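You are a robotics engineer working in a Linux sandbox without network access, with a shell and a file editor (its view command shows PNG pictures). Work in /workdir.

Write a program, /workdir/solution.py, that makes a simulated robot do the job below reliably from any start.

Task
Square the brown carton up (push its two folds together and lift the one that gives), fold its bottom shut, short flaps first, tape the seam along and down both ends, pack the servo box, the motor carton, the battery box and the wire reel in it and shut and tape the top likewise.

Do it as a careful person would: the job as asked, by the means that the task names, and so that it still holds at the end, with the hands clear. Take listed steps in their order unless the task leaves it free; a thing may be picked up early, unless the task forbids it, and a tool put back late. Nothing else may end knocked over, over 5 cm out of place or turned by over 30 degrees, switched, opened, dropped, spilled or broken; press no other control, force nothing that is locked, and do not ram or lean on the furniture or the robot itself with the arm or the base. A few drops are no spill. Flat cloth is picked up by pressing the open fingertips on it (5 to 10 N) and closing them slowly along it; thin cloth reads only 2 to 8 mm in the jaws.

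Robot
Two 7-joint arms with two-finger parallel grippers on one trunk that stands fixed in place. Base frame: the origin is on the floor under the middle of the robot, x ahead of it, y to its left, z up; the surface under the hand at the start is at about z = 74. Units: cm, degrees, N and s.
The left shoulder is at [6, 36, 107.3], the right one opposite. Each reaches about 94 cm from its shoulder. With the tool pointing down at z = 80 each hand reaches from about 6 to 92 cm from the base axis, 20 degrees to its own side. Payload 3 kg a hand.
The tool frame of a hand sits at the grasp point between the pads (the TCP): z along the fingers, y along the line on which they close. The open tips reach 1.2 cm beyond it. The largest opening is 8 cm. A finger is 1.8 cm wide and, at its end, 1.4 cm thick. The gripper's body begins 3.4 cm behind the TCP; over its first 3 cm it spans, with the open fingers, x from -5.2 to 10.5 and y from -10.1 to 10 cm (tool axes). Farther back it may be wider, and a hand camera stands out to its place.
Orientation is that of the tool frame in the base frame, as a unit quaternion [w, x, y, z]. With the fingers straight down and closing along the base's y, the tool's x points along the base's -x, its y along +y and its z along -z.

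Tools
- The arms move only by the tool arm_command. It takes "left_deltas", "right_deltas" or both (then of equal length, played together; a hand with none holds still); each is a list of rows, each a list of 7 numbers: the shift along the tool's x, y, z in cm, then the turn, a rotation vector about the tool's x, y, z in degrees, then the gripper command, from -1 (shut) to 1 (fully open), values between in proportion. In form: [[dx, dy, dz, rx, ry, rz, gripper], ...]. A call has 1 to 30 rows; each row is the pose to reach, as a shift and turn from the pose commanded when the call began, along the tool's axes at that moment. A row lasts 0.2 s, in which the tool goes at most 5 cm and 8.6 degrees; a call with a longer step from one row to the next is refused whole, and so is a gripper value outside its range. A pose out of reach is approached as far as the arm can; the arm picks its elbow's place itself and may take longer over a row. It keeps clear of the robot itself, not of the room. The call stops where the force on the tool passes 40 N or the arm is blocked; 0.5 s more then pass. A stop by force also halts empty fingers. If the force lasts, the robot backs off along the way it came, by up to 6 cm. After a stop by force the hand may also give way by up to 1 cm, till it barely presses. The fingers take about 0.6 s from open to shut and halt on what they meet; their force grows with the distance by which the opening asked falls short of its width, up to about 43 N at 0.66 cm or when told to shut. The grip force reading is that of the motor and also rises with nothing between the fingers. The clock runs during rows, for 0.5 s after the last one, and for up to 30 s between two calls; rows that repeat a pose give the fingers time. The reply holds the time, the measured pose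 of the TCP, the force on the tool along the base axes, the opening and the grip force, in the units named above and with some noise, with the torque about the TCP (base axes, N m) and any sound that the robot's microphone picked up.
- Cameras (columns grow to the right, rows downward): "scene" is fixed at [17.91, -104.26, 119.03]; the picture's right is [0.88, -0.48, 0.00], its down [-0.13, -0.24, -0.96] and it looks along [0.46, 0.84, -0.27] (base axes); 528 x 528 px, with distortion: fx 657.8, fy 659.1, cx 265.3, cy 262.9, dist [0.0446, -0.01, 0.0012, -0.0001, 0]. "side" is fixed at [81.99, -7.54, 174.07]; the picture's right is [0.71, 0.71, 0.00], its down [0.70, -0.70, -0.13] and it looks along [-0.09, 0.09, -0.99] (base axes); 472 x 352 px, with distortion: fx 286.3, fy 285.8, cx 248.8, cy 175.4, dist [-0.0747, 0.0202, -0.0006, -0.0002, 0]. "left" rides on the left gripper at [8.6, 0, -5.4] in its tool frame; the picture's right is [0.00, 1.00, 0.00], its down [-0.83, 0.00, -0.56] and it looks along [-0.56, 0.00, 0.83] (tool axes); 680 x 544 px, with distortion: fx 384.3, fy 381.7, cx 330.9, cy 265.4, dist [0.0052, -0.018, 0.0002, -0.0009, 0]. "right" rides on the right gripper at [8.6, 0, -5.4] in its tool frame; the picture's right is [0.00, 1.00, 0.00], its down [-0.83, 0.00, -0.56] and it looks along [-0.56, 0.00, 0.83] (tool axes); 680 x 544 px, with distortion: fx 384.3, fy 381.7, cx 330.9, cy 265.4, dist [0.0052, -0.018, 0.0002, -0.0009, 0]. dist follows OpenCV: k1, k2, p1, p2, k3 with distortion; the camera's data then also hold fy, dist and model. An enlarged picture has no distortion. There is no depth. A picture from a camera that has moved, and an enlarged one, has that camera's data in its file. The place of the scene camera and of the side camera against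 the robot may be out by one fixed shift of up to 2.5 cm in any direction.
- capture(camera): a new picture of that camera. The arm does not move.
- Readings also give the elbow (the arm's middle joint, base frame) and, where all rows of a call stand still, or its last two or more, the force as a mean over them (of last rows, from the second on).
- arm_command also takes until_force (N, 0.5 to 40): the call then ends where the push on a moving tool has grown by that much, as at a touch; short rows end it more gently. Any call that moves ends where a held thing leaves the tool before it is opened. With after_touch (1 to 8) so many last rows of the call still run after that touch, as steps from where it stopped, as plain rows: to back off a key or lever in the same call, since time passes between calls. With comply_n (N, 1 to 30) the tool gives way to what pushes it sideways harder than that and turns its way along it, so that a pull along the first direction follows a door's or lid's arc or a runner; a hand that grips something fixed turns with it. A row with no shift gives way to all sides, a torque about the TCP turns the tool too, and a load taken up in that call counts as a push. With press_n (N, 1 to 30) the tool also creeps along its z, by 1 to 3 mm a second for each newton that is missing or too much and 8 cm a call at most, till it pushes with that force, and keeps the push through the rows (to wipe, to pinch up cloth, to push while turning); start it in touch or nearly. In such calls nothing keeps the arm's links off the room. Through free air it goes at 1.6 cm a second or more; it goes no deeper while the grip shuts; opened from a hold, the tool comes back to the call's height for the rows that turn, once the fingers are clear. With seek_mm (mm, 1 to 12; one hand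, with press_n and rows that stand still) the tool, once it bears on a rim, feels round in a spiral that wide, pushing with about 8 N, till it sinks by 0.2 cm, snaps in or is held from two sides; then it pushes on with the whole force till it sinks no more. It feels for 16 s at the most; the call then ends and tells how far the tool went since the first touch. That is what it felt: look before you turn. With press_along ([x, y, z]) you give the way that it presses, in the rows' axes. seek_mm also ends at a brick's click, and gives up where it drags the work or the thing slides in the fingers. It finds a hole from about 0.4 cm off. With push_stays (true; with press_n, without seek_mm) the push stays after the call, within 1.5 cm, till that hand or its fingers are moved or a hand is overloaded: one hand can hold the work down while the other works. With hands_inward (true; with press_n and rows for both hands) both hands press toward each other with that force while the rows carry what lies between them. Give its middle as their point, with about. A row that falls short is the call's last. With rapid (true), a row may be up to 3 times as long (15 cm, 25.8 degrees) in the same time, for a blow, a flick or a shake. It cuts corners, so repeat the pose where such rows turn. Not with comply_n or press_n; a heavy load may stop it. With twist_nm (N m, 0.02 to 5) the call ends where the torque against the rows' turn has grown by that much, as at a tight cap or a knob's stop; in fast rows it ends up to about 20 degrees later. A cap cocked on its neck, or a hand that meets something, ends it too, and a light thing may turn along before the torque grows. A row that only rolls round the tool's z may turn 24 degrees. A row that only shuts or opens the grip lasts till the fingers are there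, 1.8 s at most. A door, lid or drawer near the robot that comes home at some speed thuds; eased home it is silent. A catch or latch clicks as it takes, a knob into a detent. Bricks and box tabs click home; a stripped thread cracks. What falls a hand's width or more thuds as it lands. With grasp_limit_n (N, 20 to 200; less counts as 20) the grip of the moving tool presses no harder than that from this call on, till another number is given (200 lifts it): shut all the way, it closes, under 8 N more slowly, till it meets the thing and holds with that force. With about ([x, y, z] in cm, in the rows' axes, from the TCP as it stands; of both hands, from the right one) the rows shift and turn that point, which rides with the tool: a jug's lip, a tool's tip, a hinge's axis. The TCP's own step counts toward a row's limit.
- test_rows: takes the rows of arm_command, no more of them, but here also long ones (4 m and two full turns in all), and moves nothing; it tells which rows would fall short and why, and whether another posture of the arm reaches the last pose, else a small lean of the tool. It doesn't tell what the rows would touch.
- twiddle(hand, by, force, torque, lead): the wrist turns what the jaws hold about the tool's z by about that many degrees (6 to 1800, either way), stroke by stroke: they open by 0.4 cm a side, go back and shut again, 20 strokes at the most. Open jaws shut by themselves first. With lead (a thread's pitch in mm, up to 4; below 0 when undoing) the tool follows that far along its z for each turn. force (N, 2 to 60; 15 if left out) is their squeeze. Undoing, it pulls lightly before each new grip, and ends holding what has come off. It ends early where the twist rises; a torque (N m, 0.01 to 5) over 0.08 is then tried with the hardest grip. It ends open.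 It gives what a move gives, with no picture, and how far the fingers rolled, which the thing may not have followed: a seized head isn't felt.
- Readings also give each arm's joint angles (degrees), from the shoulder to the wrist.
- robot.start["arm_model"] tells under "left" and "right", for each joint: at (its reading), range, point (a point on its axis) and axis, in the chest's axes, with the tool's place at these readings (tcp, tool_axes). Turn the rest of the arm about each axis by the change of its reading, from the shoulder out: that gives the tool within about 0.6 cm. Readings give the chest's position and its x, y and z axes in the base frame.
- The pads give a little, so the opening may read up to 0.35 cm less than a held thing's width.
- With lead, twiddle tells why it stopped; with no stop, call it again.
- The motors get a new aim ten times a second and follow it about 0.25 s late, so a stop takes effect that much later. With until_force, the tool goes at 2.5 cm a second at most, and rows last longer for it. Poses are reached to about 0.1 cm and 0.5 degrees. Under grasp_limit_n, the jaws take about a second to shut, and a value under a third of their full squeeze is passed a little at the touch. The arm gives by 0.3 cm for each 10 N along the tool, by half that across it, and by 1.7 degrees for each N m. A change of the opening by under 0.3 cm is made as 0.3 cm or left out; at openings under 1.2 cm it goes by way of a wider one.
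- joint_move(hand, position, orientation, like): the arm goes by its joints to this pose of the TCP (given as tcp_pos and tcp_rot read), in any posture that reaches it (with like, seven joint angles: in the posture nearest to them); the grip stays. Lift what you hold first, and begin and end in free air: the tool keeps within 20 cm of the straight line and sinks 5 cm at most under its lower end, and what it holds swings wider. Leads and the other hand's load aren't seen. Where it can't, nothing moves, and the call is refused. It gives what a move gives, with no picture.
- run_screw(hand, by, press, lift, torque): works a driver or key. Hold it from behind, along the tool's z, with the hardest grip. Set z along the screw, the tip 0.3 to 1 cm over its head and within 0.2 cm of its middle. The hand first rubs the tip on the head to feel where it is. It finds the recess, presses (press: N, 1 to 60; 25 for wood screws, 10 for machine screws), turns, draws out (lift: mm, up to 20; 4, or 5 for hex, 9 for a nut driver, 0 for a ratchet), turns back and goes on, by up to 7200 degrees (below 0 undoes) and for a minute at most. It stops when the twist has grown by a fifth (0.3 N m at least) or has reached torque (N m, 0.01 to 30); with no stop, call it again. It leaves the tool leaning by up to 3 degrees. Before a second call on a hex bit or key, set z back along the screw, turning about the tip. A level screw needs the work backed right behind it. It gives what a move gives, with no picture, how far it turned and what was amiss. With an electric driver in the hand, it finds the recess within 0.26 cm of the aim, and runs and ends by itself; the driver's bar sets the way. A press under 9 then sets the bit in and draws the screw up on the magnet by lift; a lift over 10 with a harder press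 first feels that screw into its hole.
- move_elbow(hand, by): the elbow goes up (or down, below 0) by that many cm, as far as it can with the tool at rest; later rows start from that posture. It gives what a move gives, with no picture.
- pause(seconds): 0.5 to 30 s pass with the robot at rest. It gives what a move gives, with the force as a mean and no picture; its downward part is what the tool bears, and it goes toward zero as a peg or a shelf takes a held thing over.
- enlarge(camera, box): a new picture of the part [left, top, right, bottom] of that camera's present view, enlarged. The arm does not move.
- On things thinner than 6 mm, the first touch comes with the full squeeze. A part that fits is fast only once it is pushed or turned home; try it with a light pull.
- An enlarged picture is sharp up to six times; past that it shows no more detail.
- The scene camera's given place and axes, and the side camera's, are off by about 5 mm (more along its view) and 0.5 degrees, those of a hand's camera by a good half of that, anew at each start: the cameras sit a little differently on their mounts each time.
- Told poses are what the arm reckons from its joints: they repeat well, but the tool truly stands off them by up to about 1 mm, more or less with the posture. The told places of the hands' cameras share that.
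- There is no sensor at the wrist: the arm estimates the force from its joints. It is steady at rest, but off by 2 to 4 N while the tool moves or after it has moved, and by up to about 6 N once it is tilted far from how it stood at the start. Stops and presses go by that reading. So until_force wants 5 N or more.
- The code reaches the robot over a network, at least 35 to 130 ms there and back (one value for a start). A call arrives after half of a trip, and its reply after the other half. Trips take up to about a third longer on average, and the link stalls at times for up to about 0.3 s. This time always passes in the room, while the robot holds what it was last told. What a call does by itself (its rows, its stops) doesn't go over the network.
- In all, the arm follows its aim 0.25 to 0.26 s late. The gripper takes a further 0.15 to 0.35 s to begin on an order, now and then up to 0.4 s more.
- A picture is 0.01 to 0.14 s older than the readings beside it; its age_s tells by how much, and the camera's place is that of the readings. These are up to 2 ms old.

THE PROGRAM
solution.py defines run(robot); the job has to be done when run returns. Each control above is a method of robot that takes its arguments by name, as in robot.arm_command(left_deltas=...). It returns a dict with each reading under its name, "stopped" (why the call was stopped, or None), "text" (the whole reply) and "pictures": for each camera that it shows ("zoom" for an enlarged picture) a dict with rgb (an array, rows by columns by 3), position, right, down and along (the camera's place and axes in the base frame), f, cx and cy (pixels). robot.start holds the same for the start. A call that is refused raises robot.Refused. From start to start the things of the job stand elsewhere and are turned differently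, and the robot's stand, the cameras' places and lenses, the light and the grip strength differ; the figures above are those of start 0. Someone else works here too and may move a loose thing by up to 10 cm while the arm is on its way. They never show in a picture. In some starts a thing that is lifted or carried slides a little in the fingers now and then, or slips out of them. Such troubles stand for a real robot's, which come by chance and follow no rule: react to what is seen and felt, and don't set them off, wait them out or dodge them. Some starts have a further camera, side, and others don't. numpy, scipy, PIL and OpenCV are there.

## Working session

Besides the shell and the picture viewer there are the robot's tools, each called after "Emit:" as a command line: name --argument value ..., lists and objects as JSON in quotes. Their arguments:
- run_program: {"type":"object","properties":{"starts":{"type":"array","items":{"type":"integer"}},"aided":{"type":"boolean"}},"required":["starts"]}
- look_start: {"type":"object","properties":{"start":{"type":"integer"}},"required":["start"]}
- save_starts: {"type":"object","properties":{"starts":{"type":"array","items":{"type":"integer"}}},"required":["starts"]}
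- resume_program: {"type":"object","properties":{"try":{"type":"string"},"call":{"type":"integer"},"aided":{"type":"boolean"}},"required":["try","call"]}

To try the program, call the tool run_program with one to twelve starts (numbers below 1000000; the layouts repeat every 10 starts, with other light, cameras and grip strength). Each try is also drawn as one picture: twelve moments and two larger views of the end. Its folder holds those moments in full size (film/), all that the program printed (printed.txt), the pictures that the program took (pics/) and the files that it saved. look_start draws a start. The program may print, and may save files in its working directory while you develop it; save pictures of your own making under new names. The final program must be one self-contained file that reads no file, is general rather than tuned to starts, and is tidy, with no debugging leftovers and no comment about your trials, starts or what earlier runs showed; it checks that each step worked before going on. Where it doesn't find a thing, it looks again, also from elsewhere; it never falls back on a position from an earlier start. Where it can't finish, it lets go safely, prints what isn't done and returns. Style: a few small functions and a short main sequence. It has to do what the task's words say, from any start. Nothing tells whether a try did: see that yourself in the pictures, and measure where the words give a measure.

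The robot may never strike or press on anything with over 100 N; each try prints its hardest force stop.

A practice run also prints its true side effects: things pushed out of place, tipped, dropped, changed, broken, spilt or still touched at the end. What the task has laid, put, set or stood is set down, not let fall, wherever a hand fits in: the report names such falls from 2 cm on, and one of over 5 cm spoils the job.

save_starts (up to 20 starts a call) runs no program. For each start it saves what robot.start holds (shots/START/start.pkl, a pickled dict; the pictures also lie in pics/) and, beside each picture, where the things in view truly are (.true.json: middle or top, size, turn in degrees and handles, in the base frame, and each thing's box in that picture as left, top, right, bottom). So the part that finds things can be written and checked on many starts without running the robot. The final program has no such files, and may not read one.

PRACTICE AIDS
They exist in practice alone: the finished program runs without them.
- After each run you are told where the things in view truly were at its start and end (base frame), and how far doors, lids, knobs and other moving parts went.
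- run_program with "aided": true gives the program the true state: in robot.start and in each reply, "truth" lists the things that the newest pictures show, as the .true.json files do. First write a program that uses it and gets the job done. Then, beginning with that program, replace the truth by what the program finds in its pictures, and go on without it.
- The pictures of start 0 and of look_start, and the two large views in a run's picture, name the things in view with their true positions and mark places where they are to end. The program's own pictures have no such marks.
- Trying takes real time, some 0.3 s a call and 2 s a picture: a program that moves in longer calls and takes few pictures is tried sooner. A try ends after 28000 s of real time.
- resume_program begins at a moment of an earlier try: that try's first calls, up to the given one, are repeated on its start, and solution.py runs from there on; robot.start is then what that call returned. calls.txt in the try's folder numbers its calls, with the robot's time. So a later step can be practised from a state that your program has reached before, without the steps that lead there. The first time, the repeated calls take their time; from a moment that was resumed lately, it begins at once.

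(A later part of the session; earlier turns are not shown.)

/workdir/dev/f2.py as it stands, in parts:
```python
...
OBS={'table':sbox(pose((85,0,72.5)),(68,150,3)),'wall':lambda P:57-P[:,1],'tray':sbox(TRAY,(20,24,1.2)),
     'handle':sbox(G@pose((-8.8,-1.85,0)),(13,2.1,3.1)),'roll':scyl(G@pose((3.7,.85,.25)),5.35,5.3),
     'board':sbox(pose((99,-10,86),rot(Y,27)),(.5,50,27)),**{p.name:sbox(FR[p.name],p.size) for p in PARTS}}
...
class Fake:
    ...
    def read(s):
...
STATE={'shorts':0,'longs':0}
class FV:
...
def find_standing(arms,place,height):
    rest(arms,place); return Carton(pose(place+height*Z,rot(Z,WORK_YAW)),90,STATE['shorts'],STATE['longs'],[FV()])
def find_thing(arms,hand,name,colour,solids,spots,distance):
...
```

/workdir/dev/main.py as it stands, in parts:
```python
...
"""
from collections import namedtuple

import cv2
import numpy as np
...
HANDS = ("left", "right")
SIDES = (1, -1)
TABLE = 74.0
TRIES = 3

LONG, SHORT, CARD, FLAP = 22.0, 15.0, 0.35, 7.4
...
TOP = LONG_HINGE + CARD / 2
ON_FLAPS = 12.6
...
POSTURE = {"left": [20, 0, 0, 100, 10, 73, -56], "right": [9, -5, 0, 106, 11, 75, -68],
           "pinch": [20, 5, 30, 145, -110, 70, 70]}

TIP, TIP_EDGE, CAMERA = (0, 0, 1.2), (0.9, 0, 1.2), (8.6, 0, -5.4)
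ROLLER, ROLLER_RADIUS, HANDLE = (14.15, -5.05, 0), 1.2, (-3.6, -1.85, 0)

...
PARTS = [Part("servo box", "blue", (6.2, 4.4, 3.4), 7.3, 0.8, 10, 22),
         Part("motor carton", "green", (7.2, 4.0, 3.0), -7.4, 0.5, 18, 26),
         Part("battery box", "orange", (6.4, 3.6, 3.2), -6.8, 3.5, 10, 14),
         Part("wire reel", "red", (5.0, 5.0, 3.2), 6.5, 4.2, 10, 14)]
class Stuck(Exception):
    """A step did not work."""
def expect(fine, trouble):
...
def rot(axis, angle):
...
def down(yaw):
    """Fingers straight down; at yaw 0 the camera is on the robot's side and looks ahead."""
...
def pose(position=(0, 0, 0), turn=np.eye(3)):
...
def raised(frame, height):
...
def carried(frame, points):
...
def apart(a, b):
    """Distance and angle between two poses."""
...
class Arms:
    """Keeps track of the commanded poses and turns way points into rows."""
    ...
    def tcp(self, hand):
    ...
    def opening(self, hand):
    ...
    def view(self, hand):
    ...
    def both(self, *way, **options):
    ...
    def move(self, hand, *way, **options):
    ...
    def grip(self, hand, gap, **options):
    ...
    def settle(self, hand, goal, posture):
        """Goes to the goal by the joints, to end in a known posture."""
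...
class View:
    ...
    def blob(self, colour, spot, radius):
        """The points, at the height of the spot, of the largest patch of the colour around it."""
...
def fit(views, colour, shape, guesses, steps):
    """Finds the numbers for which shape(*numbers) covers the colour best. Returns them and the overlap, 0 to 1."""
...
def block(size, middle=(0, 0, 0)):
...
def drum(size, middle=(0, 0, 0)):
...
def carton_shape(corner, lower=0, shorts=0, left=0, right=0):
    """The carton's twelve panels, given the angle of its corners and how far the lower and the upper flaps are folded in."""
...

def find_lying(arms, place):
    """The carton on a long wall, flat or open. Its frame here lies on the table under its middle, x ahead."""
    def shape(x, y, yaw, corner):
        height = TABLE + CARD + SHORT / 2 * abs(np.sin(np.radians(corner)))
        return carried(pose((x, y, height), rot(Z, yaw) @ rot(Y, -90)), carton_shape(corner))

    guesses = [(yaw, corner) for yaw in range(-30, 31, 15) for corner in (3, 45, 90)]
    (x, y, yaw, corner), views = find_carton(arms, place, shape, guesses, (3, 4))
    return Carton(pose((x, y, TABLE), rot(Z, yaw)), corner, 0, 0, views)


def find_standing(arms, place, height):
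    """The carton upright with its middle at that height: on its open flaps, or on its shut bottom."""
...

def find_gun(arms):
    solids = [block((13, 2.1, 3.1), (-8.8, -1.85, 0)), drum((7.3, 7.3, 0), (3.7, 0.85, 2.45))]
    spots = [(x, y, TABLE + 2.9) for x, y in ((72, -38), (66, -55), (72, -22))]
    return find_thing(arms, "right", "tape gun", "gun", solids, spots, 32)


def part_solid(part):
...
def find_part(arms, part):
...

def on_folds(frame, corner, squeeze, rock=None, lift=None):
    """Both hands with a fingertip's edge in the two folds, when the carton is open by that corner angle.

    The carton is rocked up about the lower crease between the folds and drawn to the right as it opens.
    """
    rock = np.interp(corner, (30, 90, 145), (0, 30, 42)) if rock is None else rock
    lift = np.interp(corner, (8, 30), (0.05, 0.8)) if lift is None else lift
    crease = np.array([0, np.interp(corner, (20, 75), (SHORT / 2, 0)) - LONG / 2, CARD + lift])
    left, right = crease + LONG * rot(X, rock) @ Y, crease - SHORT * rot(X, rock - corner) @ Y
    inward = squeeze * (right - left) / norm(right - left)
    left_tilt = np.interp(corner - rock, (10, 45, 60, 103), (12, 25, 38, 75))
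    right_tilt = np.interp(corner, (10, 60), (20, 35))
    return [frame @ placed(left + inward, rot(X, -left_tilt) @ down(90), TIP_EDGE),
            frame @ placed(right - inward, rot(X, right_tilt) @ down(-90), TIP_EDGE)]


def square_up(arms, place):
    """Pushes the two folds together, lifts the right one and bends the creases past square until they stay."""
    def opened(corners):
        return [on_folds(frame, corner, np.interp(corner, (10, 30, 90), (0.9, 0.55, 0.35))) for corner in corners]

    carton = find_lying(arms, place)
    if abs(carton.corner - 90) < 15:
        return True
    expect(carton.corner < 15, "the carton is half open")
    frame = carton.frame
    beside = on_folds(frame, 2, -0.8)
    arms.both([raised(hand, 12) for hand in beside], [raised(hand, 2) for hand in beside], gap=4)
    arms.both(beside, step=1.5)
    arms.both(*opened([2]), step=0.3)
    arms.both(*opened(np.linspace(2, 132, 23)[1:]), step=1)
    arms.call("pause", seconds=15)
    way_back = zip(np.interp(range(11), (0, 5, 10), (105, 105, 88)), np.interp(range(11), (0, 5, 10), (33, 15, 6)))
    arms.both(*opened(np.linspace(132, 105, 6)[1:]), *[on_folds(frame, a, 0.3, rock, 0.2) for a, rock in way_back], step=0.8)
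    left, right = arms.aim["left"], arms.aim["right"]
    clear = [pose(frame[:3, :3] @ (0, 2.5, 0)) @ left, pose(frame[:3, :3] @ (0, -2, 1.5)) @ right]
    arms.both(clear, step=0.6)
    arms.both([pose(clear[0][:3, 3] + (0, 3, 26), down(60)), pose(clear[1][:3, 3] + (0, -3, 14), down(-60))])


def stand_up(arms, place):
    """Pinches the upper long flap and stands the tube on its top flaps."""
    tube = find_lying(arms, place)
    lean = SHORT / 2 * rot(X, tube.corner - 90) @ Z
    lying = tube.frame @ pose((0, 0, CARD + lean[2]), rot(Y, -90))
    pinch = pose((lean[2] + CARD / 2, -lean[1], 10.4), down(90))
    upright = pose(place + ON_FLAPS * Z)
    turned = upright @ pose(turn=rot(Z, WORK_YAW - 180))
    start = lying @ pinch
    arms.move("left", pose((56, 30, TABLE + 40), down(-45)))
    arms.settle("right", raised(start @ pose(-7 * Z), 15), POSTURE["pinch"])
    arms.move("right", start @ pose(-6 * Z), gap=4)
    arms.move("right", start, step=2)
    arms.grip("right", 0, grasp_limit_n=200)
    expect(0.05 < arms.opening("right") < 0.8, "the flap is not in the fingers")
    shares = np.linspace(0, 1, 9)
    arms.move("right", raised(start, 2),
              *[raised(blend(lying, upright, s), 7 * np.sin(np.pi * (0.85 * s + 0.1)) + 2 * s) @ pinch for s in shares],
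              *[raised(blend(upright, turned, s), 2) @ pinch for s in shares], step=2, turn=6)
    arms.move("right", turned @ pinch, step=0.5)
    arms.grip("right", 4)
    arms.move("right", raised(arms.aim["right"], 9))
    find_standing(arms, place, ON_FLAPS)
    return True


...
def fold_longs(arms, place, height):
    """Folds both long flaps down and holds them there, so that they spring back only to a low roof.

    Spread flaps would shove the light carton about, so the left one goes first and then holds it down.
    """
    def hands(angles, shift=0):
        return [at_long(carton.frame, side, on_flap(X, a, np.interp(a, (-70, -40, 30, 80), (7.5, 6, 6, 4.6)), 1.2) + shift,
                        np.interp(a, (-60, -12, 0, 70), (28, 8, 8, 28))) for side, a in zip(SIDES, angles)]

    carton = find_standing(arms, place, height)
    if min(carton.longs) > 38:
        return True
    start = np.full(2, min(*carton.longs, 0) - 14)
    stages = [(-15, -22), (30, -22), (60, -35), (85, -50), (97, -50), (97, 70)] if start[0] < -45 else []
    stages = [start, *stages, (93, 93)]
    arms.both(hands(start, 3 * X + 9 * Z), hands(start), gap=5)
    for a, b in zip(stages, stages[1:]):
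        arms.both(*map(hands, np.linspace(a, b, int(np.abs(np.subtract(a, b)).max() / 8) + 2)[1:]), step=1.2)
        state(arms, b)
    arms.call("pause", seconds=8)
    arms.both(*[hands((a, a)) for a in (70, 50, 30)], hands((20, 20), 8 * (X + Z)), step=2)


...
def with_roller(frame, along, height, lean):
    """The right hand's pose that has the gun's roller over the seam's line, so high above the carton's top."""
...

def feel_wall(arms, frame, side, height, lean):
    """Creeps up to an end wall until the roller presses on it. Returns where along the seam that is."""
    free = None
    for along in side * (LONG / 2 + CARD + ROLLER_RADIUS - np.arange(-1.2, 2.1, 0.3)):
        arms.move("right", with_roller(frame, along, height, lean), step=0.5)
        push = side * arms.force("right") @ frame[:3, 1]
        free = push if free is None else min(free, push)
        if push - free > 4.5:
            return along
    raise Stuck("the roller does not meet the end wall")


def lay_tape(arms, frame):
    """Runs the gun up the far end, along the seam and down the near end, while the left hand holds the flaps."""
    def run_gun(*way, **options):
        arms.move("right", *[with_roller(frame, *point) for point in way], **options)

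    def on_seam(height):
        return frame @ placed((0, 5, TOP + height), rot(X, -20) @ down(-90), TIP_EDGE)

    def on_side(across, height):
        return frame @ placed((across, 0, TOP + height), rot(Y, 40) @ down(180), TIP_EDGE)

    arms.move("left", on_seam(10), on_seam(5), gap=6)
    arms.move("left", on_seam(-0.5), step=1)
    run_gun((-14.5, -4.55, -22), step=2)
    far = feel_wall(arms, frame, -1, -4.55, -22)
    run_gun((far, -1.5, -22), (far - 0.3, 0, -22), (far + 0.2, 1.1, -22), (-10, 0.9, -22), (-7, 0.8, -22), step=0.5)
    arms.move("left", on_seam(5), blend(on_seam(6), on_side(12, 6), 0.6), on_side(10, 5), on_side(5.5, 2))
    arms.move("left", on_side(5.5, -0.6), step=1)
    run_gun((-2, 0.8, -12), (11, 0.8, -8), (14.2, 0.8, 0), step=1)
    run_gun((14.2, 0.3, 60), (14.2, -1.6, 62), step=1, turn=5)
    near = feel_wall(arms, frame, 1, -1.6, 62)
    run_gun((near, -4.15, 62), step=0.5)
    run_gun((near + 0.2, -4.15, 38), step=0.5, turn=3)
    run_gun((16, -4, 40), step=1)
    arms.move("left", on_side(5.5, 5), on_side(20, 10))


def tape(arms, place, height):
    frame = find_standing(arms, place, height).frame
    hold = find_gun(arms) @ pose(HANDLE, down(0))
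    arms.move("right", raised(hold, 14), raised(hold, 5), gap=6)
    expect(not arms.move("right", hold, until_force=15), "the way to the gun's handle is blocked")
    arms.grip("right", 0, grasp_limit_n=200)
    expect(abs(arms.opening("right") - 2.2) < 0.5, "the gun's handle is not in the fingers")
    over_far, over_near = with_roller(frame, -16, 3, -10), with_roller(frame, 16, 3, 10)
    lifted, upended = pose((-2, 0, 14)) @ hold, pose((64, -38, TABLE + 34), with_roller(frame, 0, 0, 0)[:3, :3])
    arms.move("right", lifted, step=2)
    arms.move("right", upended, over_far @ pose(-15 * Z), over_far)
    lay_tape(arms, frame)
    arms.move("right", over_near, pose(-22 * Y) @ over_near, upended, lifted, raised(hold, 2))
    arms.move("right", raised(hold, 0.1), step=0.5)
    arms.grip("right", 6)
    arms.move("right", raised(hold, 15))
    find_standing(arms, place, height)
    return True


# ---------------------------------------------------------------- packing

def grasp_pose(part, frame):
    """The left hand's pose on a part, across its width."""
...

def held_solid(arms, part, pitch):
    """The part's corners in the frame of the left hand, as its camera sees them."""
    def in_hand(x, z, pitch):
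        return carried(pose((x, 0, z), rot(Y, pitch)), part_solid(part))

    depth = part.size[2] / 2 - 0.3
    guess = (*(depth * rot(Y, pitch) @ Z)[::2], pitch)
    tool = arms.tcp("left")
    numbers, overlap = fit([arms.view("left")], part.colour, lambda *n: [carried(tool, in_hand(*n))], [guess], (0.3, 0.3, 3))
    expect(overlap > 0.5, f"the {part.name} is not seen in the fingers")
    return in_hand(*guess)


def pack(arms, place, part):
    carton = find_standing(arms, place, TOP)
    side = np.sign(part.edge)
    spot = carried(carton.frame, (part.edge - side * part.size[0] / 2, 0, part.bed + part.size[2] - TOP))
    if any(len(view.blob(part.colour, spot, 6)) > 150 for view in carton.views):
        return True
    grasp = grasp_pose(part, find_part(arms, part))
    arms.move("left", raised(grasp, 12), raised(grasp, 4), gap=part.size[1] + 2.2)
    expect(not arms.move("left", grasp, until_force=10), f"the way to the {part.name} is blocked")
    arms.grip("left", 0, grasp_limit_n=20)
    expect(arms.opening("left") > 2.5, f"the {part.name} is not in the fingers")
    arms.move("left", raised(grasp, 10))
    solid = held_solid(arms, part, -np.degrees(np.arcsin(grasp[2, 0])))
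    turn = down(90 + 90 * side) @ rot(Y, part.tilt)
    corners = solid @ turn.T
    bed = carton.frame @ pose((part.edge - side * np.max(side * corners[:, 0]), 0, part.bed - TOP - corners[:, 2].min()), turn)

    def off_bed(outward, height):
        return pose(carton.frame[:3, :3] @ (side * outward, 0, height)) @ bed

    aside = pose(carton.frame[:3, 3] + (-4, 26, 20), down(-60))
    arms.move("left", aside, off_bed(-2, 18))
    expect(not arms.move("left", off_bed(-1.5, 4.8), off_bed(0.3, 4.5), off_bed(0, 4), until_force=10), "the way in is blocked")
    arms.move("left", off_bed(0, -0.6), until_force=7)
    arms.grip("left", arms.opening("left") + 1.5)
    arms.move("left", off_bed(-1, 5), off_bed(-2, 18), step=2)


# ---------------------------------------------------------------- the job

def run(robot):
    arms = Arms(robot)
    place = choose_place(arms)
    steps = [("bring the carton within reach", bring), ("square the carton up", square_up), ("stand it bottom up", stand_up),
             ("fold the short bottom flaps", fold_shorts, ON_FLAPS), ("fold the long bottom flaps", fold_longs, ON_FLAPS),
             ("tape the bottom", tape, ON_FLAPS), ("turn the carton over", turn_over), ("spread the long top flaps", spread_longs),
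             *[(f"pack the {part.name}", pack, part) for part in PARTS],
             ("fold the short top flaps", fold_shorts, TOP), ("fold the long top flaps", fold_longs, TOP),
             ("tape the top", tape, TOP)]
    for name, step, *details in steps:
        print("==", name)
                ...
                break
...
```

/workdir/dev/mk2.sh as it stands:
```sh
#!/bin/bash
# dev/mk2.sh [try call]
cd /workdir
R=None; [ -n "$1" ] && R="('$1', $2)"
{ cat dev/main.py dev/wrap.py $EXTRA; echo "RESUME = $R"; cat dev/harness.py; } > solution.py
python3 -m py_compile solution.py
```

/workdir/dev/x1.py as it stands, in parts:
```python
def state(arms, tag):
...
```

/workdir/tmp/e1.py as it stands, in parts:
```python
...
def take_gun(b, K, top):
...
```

```bash
cd /workdir && python3 - <<'E'
p='dev/main.py'; s=open(p).read()
def rep(a,b,n=1):
    global s
    assert s.count(a)>=1,a
    s=s.replace(a,b)
def between(a,b,new):
    global s
    i=s.index(a); j=s.index(b,i) if b else len(s); s=s[:i]+new+s[j:]
rep("        state(arms, b)\n","")
rep("TRIES = 3","TRIES = 5")
rep('''TIP, TIP_EDGE, CAMERA''','''TIP, TIP_EDGE, CAMERA''')
# --- finding
rep('''def find_lying(arms, place):
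    """The carton on a long wall, flat or open. Its frame here lies on the table under its middle, x ahead."""
    def shape(x, y, yaw, corner):
        height = TABLE + CARD + SHORT / 2 * abs(np.sin(np.radians(corner)))
        return carried(pose((x, y, height), rot(Z, yaw) @ rot(Y, -90)), carton_shape(corner))
''','''def lying_shape(corner):
    """The carton on a long wall, flat or open, in a frame on the table under its middle, x along the tube."""
    height = CARD + SHORT / 2 * abs(np.sin(np.radians(corner)))
    return carried(pose(height * Z, rot(Y, -90)), carton_shape(corner))


def find_lying(arms, place):
    def shape(x, y, yaw, corner):
        return carried(pose((x, y, TABLE), rot(Z, yaw)), lying_shape(corner))
''')
rep('''def find_gun(arms):
    solids = [block((13, 2.1, 3.1), (-8.8, -1.85, 0)), drum((7.3, 7.3, 0), (3.7, 0.85, 2.45))]
''','''def expect_unmoved(arms, hands, name, colour, solids, frame):
    """A last look from close by, since somebody may have moved the thing meanwhile."""
    def shape(x, y):
        return [carried(frame, solid) + (x, y, 0) for solid in solids]

    shift, overlap = fit([arms.view(hand) for hand in hands], colour, shape, [(0, 0)], (0.4, 0.4))
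    expect(overlap > 0.4 and norm(shift) < 1.2, f"the {name} has been moved")


def gun_solids():
    """The red pieces of the tape gun: its handle and the face of its hub."""
    return [block((13, 2.1, 3.1), (-8.8, -1.85, 0)), drum((7.3, 7.3, 0), (3.7, 0.85, 2.45))]


def find_gun(arms):
''')
rep('"tape gun", "gun", solids, spots, 32)','"tape gun", "gun", gun_solids(), spots, 32)')
# --- square up
rep('''    if abs(carton.corner - 90) < 15:
        return True
    expect(carton.corner < 15, "the carton is half open")
    frame = carton.frame
    beside = on_folds(frame, 2, -0.8)
    arms.both([raised(hand, 12) for hand in beside], [raised(hand, 2) for hand in beside], gap=4)
    arms.both(beside, step=1.5)
    arms.both(*opened([2]), step=0.3)
    arms.both(*opened(np.linspace(2, 132, 23)[1:]), step=1)
''','''    if abs(carton.corner - 90) < 20:
        return True
    start = carton.corner if carton.corner > 8 else 2
    frame = carton.frame @ pose((SHORT / 2 * np.cos(np.radians(start)) - drawn_in(start)) * Y)
    beside = on_folds(frame, start, -0.8, 0, 0.05)
    arms.both([raised(hand, 16) for hand in beside], [raised(hand, 3) for hand in beside], gap=4)
    expect_unmoved(arms, HANDS, "carton", "card", lying_shape(start), carton.frame)
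    arms.both(beside, step=1.5)
    arms.both(on_folds(frame, start, squeeze(start), 0, 0.05), step=0.3)
    arms.both(*opened(np.linspace(start, 132, 23)[1:]), step=1)
''')
rep('''    def opened(corners):
        return [on_folds(frame, corner, np.interp(corner, (10, 30, 90), (0.9, 0.55, 0.35))) for corner in corners]
''','''    def squeeze(corner):
        return np.interp(corner, (10, 30, 90), (0.9, 0.55, 0.35))

    def opened(corners):
        return [on_folds(frame, corner, squeeze(corner)) for corner in corners]
''')
rep('''def on_folds(frame, corner, squeeze, rock=None, lift=None):''','''def drawn_in(corner):
    """Where the middle of the lower long wall is kept while the carton opens."""
    return np.interp(corner, (20, 75), (SHORT / 2, 0))


def on_folds(frame, corner, squeeze, rock=None, lift=None):''')
rep("np.interp(corner, (20, 75), (SHORT / 2, 0)) - LONG / 2, CARD","drawn_in(corner) - LONG / 2, CARD")
rep('''    arms.move("right", turned @ pinch, step=0.5)
''','''    arms.move("right", raised(turned, -0.3) @ pinch, until_force=5)
''')
# --- tape
rep('''    """Creeps up to an end wall until the roller presses on it. Returns where along the seam that is."""''','''    """Creeps up to an end wall until the roller presses on it. Returns where along the seam that is."""''')
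rep('''    arms.move("left", on_seam(10), on_seam(5), gap=6)
    arms.move("left", on_seam(-0.5), step=1)
''','''    arms.move("left", on_seam(10), on_seam(6), gap=8)
    arms.move("left", on_seam(2.5), on_seam(-0.5), gap=(8, 6), step=1)
''')
rep('''    arms.move("left", on_side(5.5, 5), on_side(20, 10))
''','''    arms.move("left", on_side(5.5, 5), on_side(20, 10))
    run_gun((16, 0, 15))
''')
between('def tape(arms','# ---------------------------------------------------------------- packing','''def take_gun(arms):
    """Grips the gun's handle where it lies. Returns the hand's pose there."""
    gun = find_gun(arms)
    hold = gun @ pose(HANDLE, down(0))
    arms.move("right", raised(hold, 14), raised(hold, 7), gap=6)
    expect_unmoved(arms, ["right"], "tape gun", "gun", gun_solids(), gun)
    expect(not arms.move("right", hold, until_force=15), "the way to the gun's handle is blocked")
    arms.grip("right", 0, grasp_limit_n=200)
    expect(abs(arms.opening("right") - 2.2) < 0.5, "the gun's handle is not in the fingers")
    return hold


def tape(arms, place, height):
    """Tapes the upper seam and lays the gun back."""
    frame = find_standing(arms, place, height).frame
    hold = take_gun(arms)
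    in_hand(arms, "right", "gun", gun_solids()[:1], inv(pose(HANDLE, down(0))))
    lifted, upended = pose((-2, 0, 14)) @ hold, pose((64, -38, TABLE + 34), with_roller(frame, 0, 0, 0)[:3, :3])
    over_far = with_roller(frame, -16, 3, -10)
    arms.move("right", lifted, step=2)
    try:
        arms.move("right", upended, over_far @ pose(-15 * Z), over_far)
        in_hand(arms, "right", "gun", gun_solids()[:1], inv(pose(HANDLE, down(0))))
        arms.sounds.clear()
        lay_tape(arms, frame)
        in_hand(arms, "right", "gun", gun_solids()[:1], inv(pose(HANDLE, down(0))))
    finally:
        above = raised(arms.aim["right"], 4)
        arms.move("right", above, pose((above[0, 3], -32, above[2, 3]), above[:3, :3]), upended, lifted, raised(hold, 3))
        arms.move("right", raised(hold, -0.2), until_force=8)
        arms.grip("right", 6)
        arms.move("right", raised(hold, 15))
    carton = find_standing(arms, place, height)
    strip = max(len(view.blob("orange", carried(carton.frame, TOP * Z), 9)) for view in carton.views)
    print("TAPE", strip, arms.sounds.count("rip"), arms.sounds.count("snap"), carton.longs)
    expect(min(carton.longs) > 70, "the tape does not hold the flaps")
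    expect(arms.sounds.count("rip") >= STRIP_RIPS and "snap" in arms.sounds, "the tape did not run out to both ends")
    return True


''')
rep("ROLLER, ROLLER_RADIUS, HANDLE =","STRIP_RIPS = 10\nROLLER, ROLLER_RADIUS, HANDLE =")
between('def held_solid(','def pack(','')
rep('''def gun_solids():''','''def in_hand(arms, hand, colour, solids, guess):
    """The pose of a held thing in the tool's frame: it can slide and pitch between the pads."""
    def slid(x, z, pitch):
        return pose((x, 0, z), rot(Y, pitch)) @ guess

    def shape(*numbers):
        return [carried(arms.tcp(hand) @ slid(*numbers), solid) for solid in solids]

    numbers, overlap = fit([arms.view(hand)], colour, shape, [(0, 0, 0)], (0.3, 0.3, 3))
    return slid(*numbers)


def gun_solids():''')
between('def pack(','# ---------------------------------------------------------------- the job','''def take_part(arms, part):
    """Grips a part where it lies. Returns the hand's pose there and the part's corners in the hand's frame."""
    frame = find_part(arms, part)
    grasp = grasp_pose(part, frame)
    arms.move("left", raised(grasp, 12), raised(grasp, 5), gap=part.size[1] + 2.2)
    expect_unmoved(arms, ["left"], part.name, part.colour, [part_solid(part)], frame)
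    expect(not arms.move("left", grasp, until_force=10), f"the way to the {part.name} is blocked")
    arms.grip("left", 0, grasp_limit_n=20)
    expect(arms.opening("left") > 2.5, f"the {part.name} is not in the fingers")
    pitch = rot(Y, -np.degrees(np.arcsin(grasp[2, 0])))
    return grasp, pose(pitch @ Z * (part.size[2] / 2 - 0.3), pitch)


def set_down(arms, goal):
    """Lowers the left hand's part until it bears, and lets go."""
    arms.move("left", raised(goal, -0.8), until_force=6)
    arms.grip("left", arms.opening("left") + 1.5)


def pack(arms, place, part):
    """Puts a part in its place in the carton, flush with a long wall."""
    def off_bed(outward, height):
        return pose(carton.frame[:3, :3] @ (side * outward, 0, height)) @ bed

    carton, side = find_standing(arms, place, TOP), np.sign(part.edge)
    spot = carried(carton.frame, (part.edge - side * part.size[0] / 2, 0, part.bed + part.size[2] - TOP))
    if any(len(view.blob(part.colour, spot, 6)) > 150 for view in carton.views):
        return True
    grasp, held = take_part(arms, part)
    in_hand(arms, "left", part.colour, [part_solid(part)], held)
    turn = down(90 + 90 * side) @ rot(Y, part.tilt)
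    corners = carried(held, part_solid(part)) @ turn.T
    bed = carton.frame @ pose((part.edge - side * np.max(side * corners[:, 0]), 0, part.bed - TOP - corners[:, 2].min()), turn)
    aside = pose(carton.frame[:3, 3] + (-4, 26, 20), down(-60))
    arms.move("left", raised(grasp, 10), aside, off_bed(-2, 18))
    in_hand(arms, "left", part.colour, [part_solid(part)], held)
    if arms.move("left", off_bed(-1.5, 4.8), off_bed(0.3, 4.5), off_bed(0, 4), until_force=10):
        arms.move("left", off_bed(-2, 18), aside, raised(grasp, 10), raised(grasp, 3))
        set_down(arms, grasp)
        raise Stuck("the way into the carton is blocked")
    set_down(arms, bed)
    arms.move("left", off_bed(-1, 5), off_bed(-2, 18), step=2)


''')
between('def run(robot):',None,'''def withdraw(arms):
    """Lets go and takes the hands back, up and apart."""
    for hand, side in zip(HANDS, SIDES):
        arms.aim[hand] = arms.tcp(hand)
        back = arms.aim[hand] @ pose(-2 * Z)
        with suppress(Stuck):
            arms.grip(hand, min(arms.opening(hand) + 2, 8))
            arms.move(hand, back, raised(back, max(0, TABLE + 36 - back[2, 3])), step=2)
        with suppress(Stuck):
            arms.settle(hand, pose((56, 30 * side, TABLE + 42), down(-45 * side)), POSTURE[hand])


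def carry_out(arms, name, step, *details):
    """Repeats a step until it reports what it has seen done."""
    for _ in range(TRIES):
        try:
            result = step(arms, *details)
            if result is not None:
                return result
        except Stuck as trouble:
            print(f"{name}: {trouble}")
            withdraw(arms)
    raise Stuck(name)


def run(robot):
    arms = Arms(robot)
    steps = [("bring the carton within reach", bring), ("square the carton up", square_up), ("stand it bottom up", stand_up),
             ("fold the short bottom flaps", fold_shorts, ON_FLAPS), ("fold the long bottom flaps", fold_longs, ON_FLAPS),
             ("tape the bottom", tape, ON_FLAPS), ("turn the carton over", turn_over), ("spread the long top flaps", spread_longs),
             *[(f"pack the {part.name}", pack, part) for part in PARTS],
             ("fold the short top flaps", fold_shorts, TOP), ("fold the long top flaps", fold_longs, TOP),
             ("tape the top", tape, TOP)]
    try:
        place = carry_out(arms, "find the tape gun and the parts", choose_place)
        while steps:
            name, step, *details = steps[0]
            print("==", name)
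            carry_out(arms, name, step, place, *details)
            steps.pop(0)
        print("Done: the carton is packed and taped.")
    except Stuck:
        withdraw(arms)
        print("Not done:", "; ".join(name for name, *_ in steps))
''')
rep("from collections import namedtuple\n","from collections import namedtuple\nfrom contextlib import suppress\n")
open(p,'w').write(s)

p='dev/wrap.py'; s=open(p).read()
s+='''
_ih = in_hand
def in_hand(arms, hand, colour, solids, guess):
    f = _ih(arms, hand, colour, solids, guess); T = _truth(arms)
    name = {'gun': 'red tape gun', **{p.colour: p.name for p in PARTS}}[colour]
    if name in T: print('   HELD', name, 'true', carried(inv(arms.tcp(hand)), T[name]['centre']), 'seen', f[:3, 3], 'guess', guess[:3, 3], 'tilt', T[name].get('tilt'))
    return f
_seen = {}
_tr = _truth
def _truth(arms):
    T = _tr(arms)
    for n in ['red tape gun', 'spares tray', 'teal t-shirt'] + [p.name for p in PARTS]:
        if n in T:
            c = np.array(T[n]['centre'])
            if n in _seen and norm(c - _seen[n]) > .7: print('   MOVED', n, _seen[n], '->', c, T[n].get('yaw'), T[n].get('tilt'))
            _seen[n] = c
    return T
# keep the reply short: details go to a file
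_run0 = run
def run(robot):
    out = sys.stdout
    class Tee:
        f = open('detail.txt', 'w')
        def write(s, t): s.f.write(t); s.f.flush()
        def flush(s): pass
    sys.stdout = Tee()
    try: _run0(robot)
    finally:
        sys.stdout = out
        L = [l for l in open('detail.txt') if not l.startswith(('  ', '=='))]
        print(''.join(L)[-700:])
'''
open(p,'w').write(s)
p='dev/f2.py'; s=open(p).read()
between('def held_solid','def feel_wall','''def in_hand(arms,hand,colour,solids,guess):
    [OBS.pop(p.name,0) for p in PARTS if p.colour==colour]; return guess
def expect_unmoved(*a): pass
''')
rep("; yaw=-75 if hand=='left' else 75","") if "yaw=-75" in s else None
rep("STATE['longs'],[FV()]","[STATE['longs']]*2,[FV()]")
open(p,'w').write(s)
E
dev/mk2.sh; for i in 0 4; do python3 dev/f2.py $i 2>&1 | grep -v 'r roll 0.[678] [0-9]*;$' | grep -v 'l table 1.1' | cut -c1-170 | head -24; done
```

```text
LAYOUT 0 place [ 64.5 -13.3  74. ]
    square_up:477 l finger tray 0.1 ; r handle -0.1 49;
    square_up:478 l finger tray 0.4 ; r handle -0.1 49;
    square_up:479 r handle 0.7 49;
    fold_longs:567 arms 1.6 ;
    fold_longs:569 arms 2.5 ;
    tape:690 r roll 0.5 6;
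    tape:691 r roll 0.5 6;
TAPE 0 0 0 [0, 0]
    fold_longs:567 arms 2.9 ;
    fold_longs:567 arms 1.6 ;
    fold_longs:569 arms 2.5 ;
    tape:690 r roll 0.5 6;
    tape:691 r roll 0.5 6;
TAPE 0 0 0 [-70, -70]
time 524
LAYOUT 4 place [64.5  0.1 74. ]
    bring:436 r roll -0.2 11;
    square_up:478 r roll 0.9 10;
    fold_longs:567 arms 1.6 ;
    fold_longs:569 arms 2.5 ;
    tape:690 r roll 0.5 6;
    tape:691 r roll 0.5 6;
TAPE 0 0 0 [0, 0]
    fold_longs:567 arms 2.9 ;
    fold_longs:567 arms 1.6 ;
    fold_longs:569 arms 2.5 ;
    tape:690 r roll 0.5 6;
    tape:691 r roll 0.5 6;
TAPE 0 0 0 [-70, -70]
time 519
```

```bash
cd /workdir && ls && wc -l dev/main.py solution.py
```

```text
__pycache__
dev
pics
runs
shots
solution.py
start0
tmp
  802 dev/main.py
  933 solution.py
 1735 total
```

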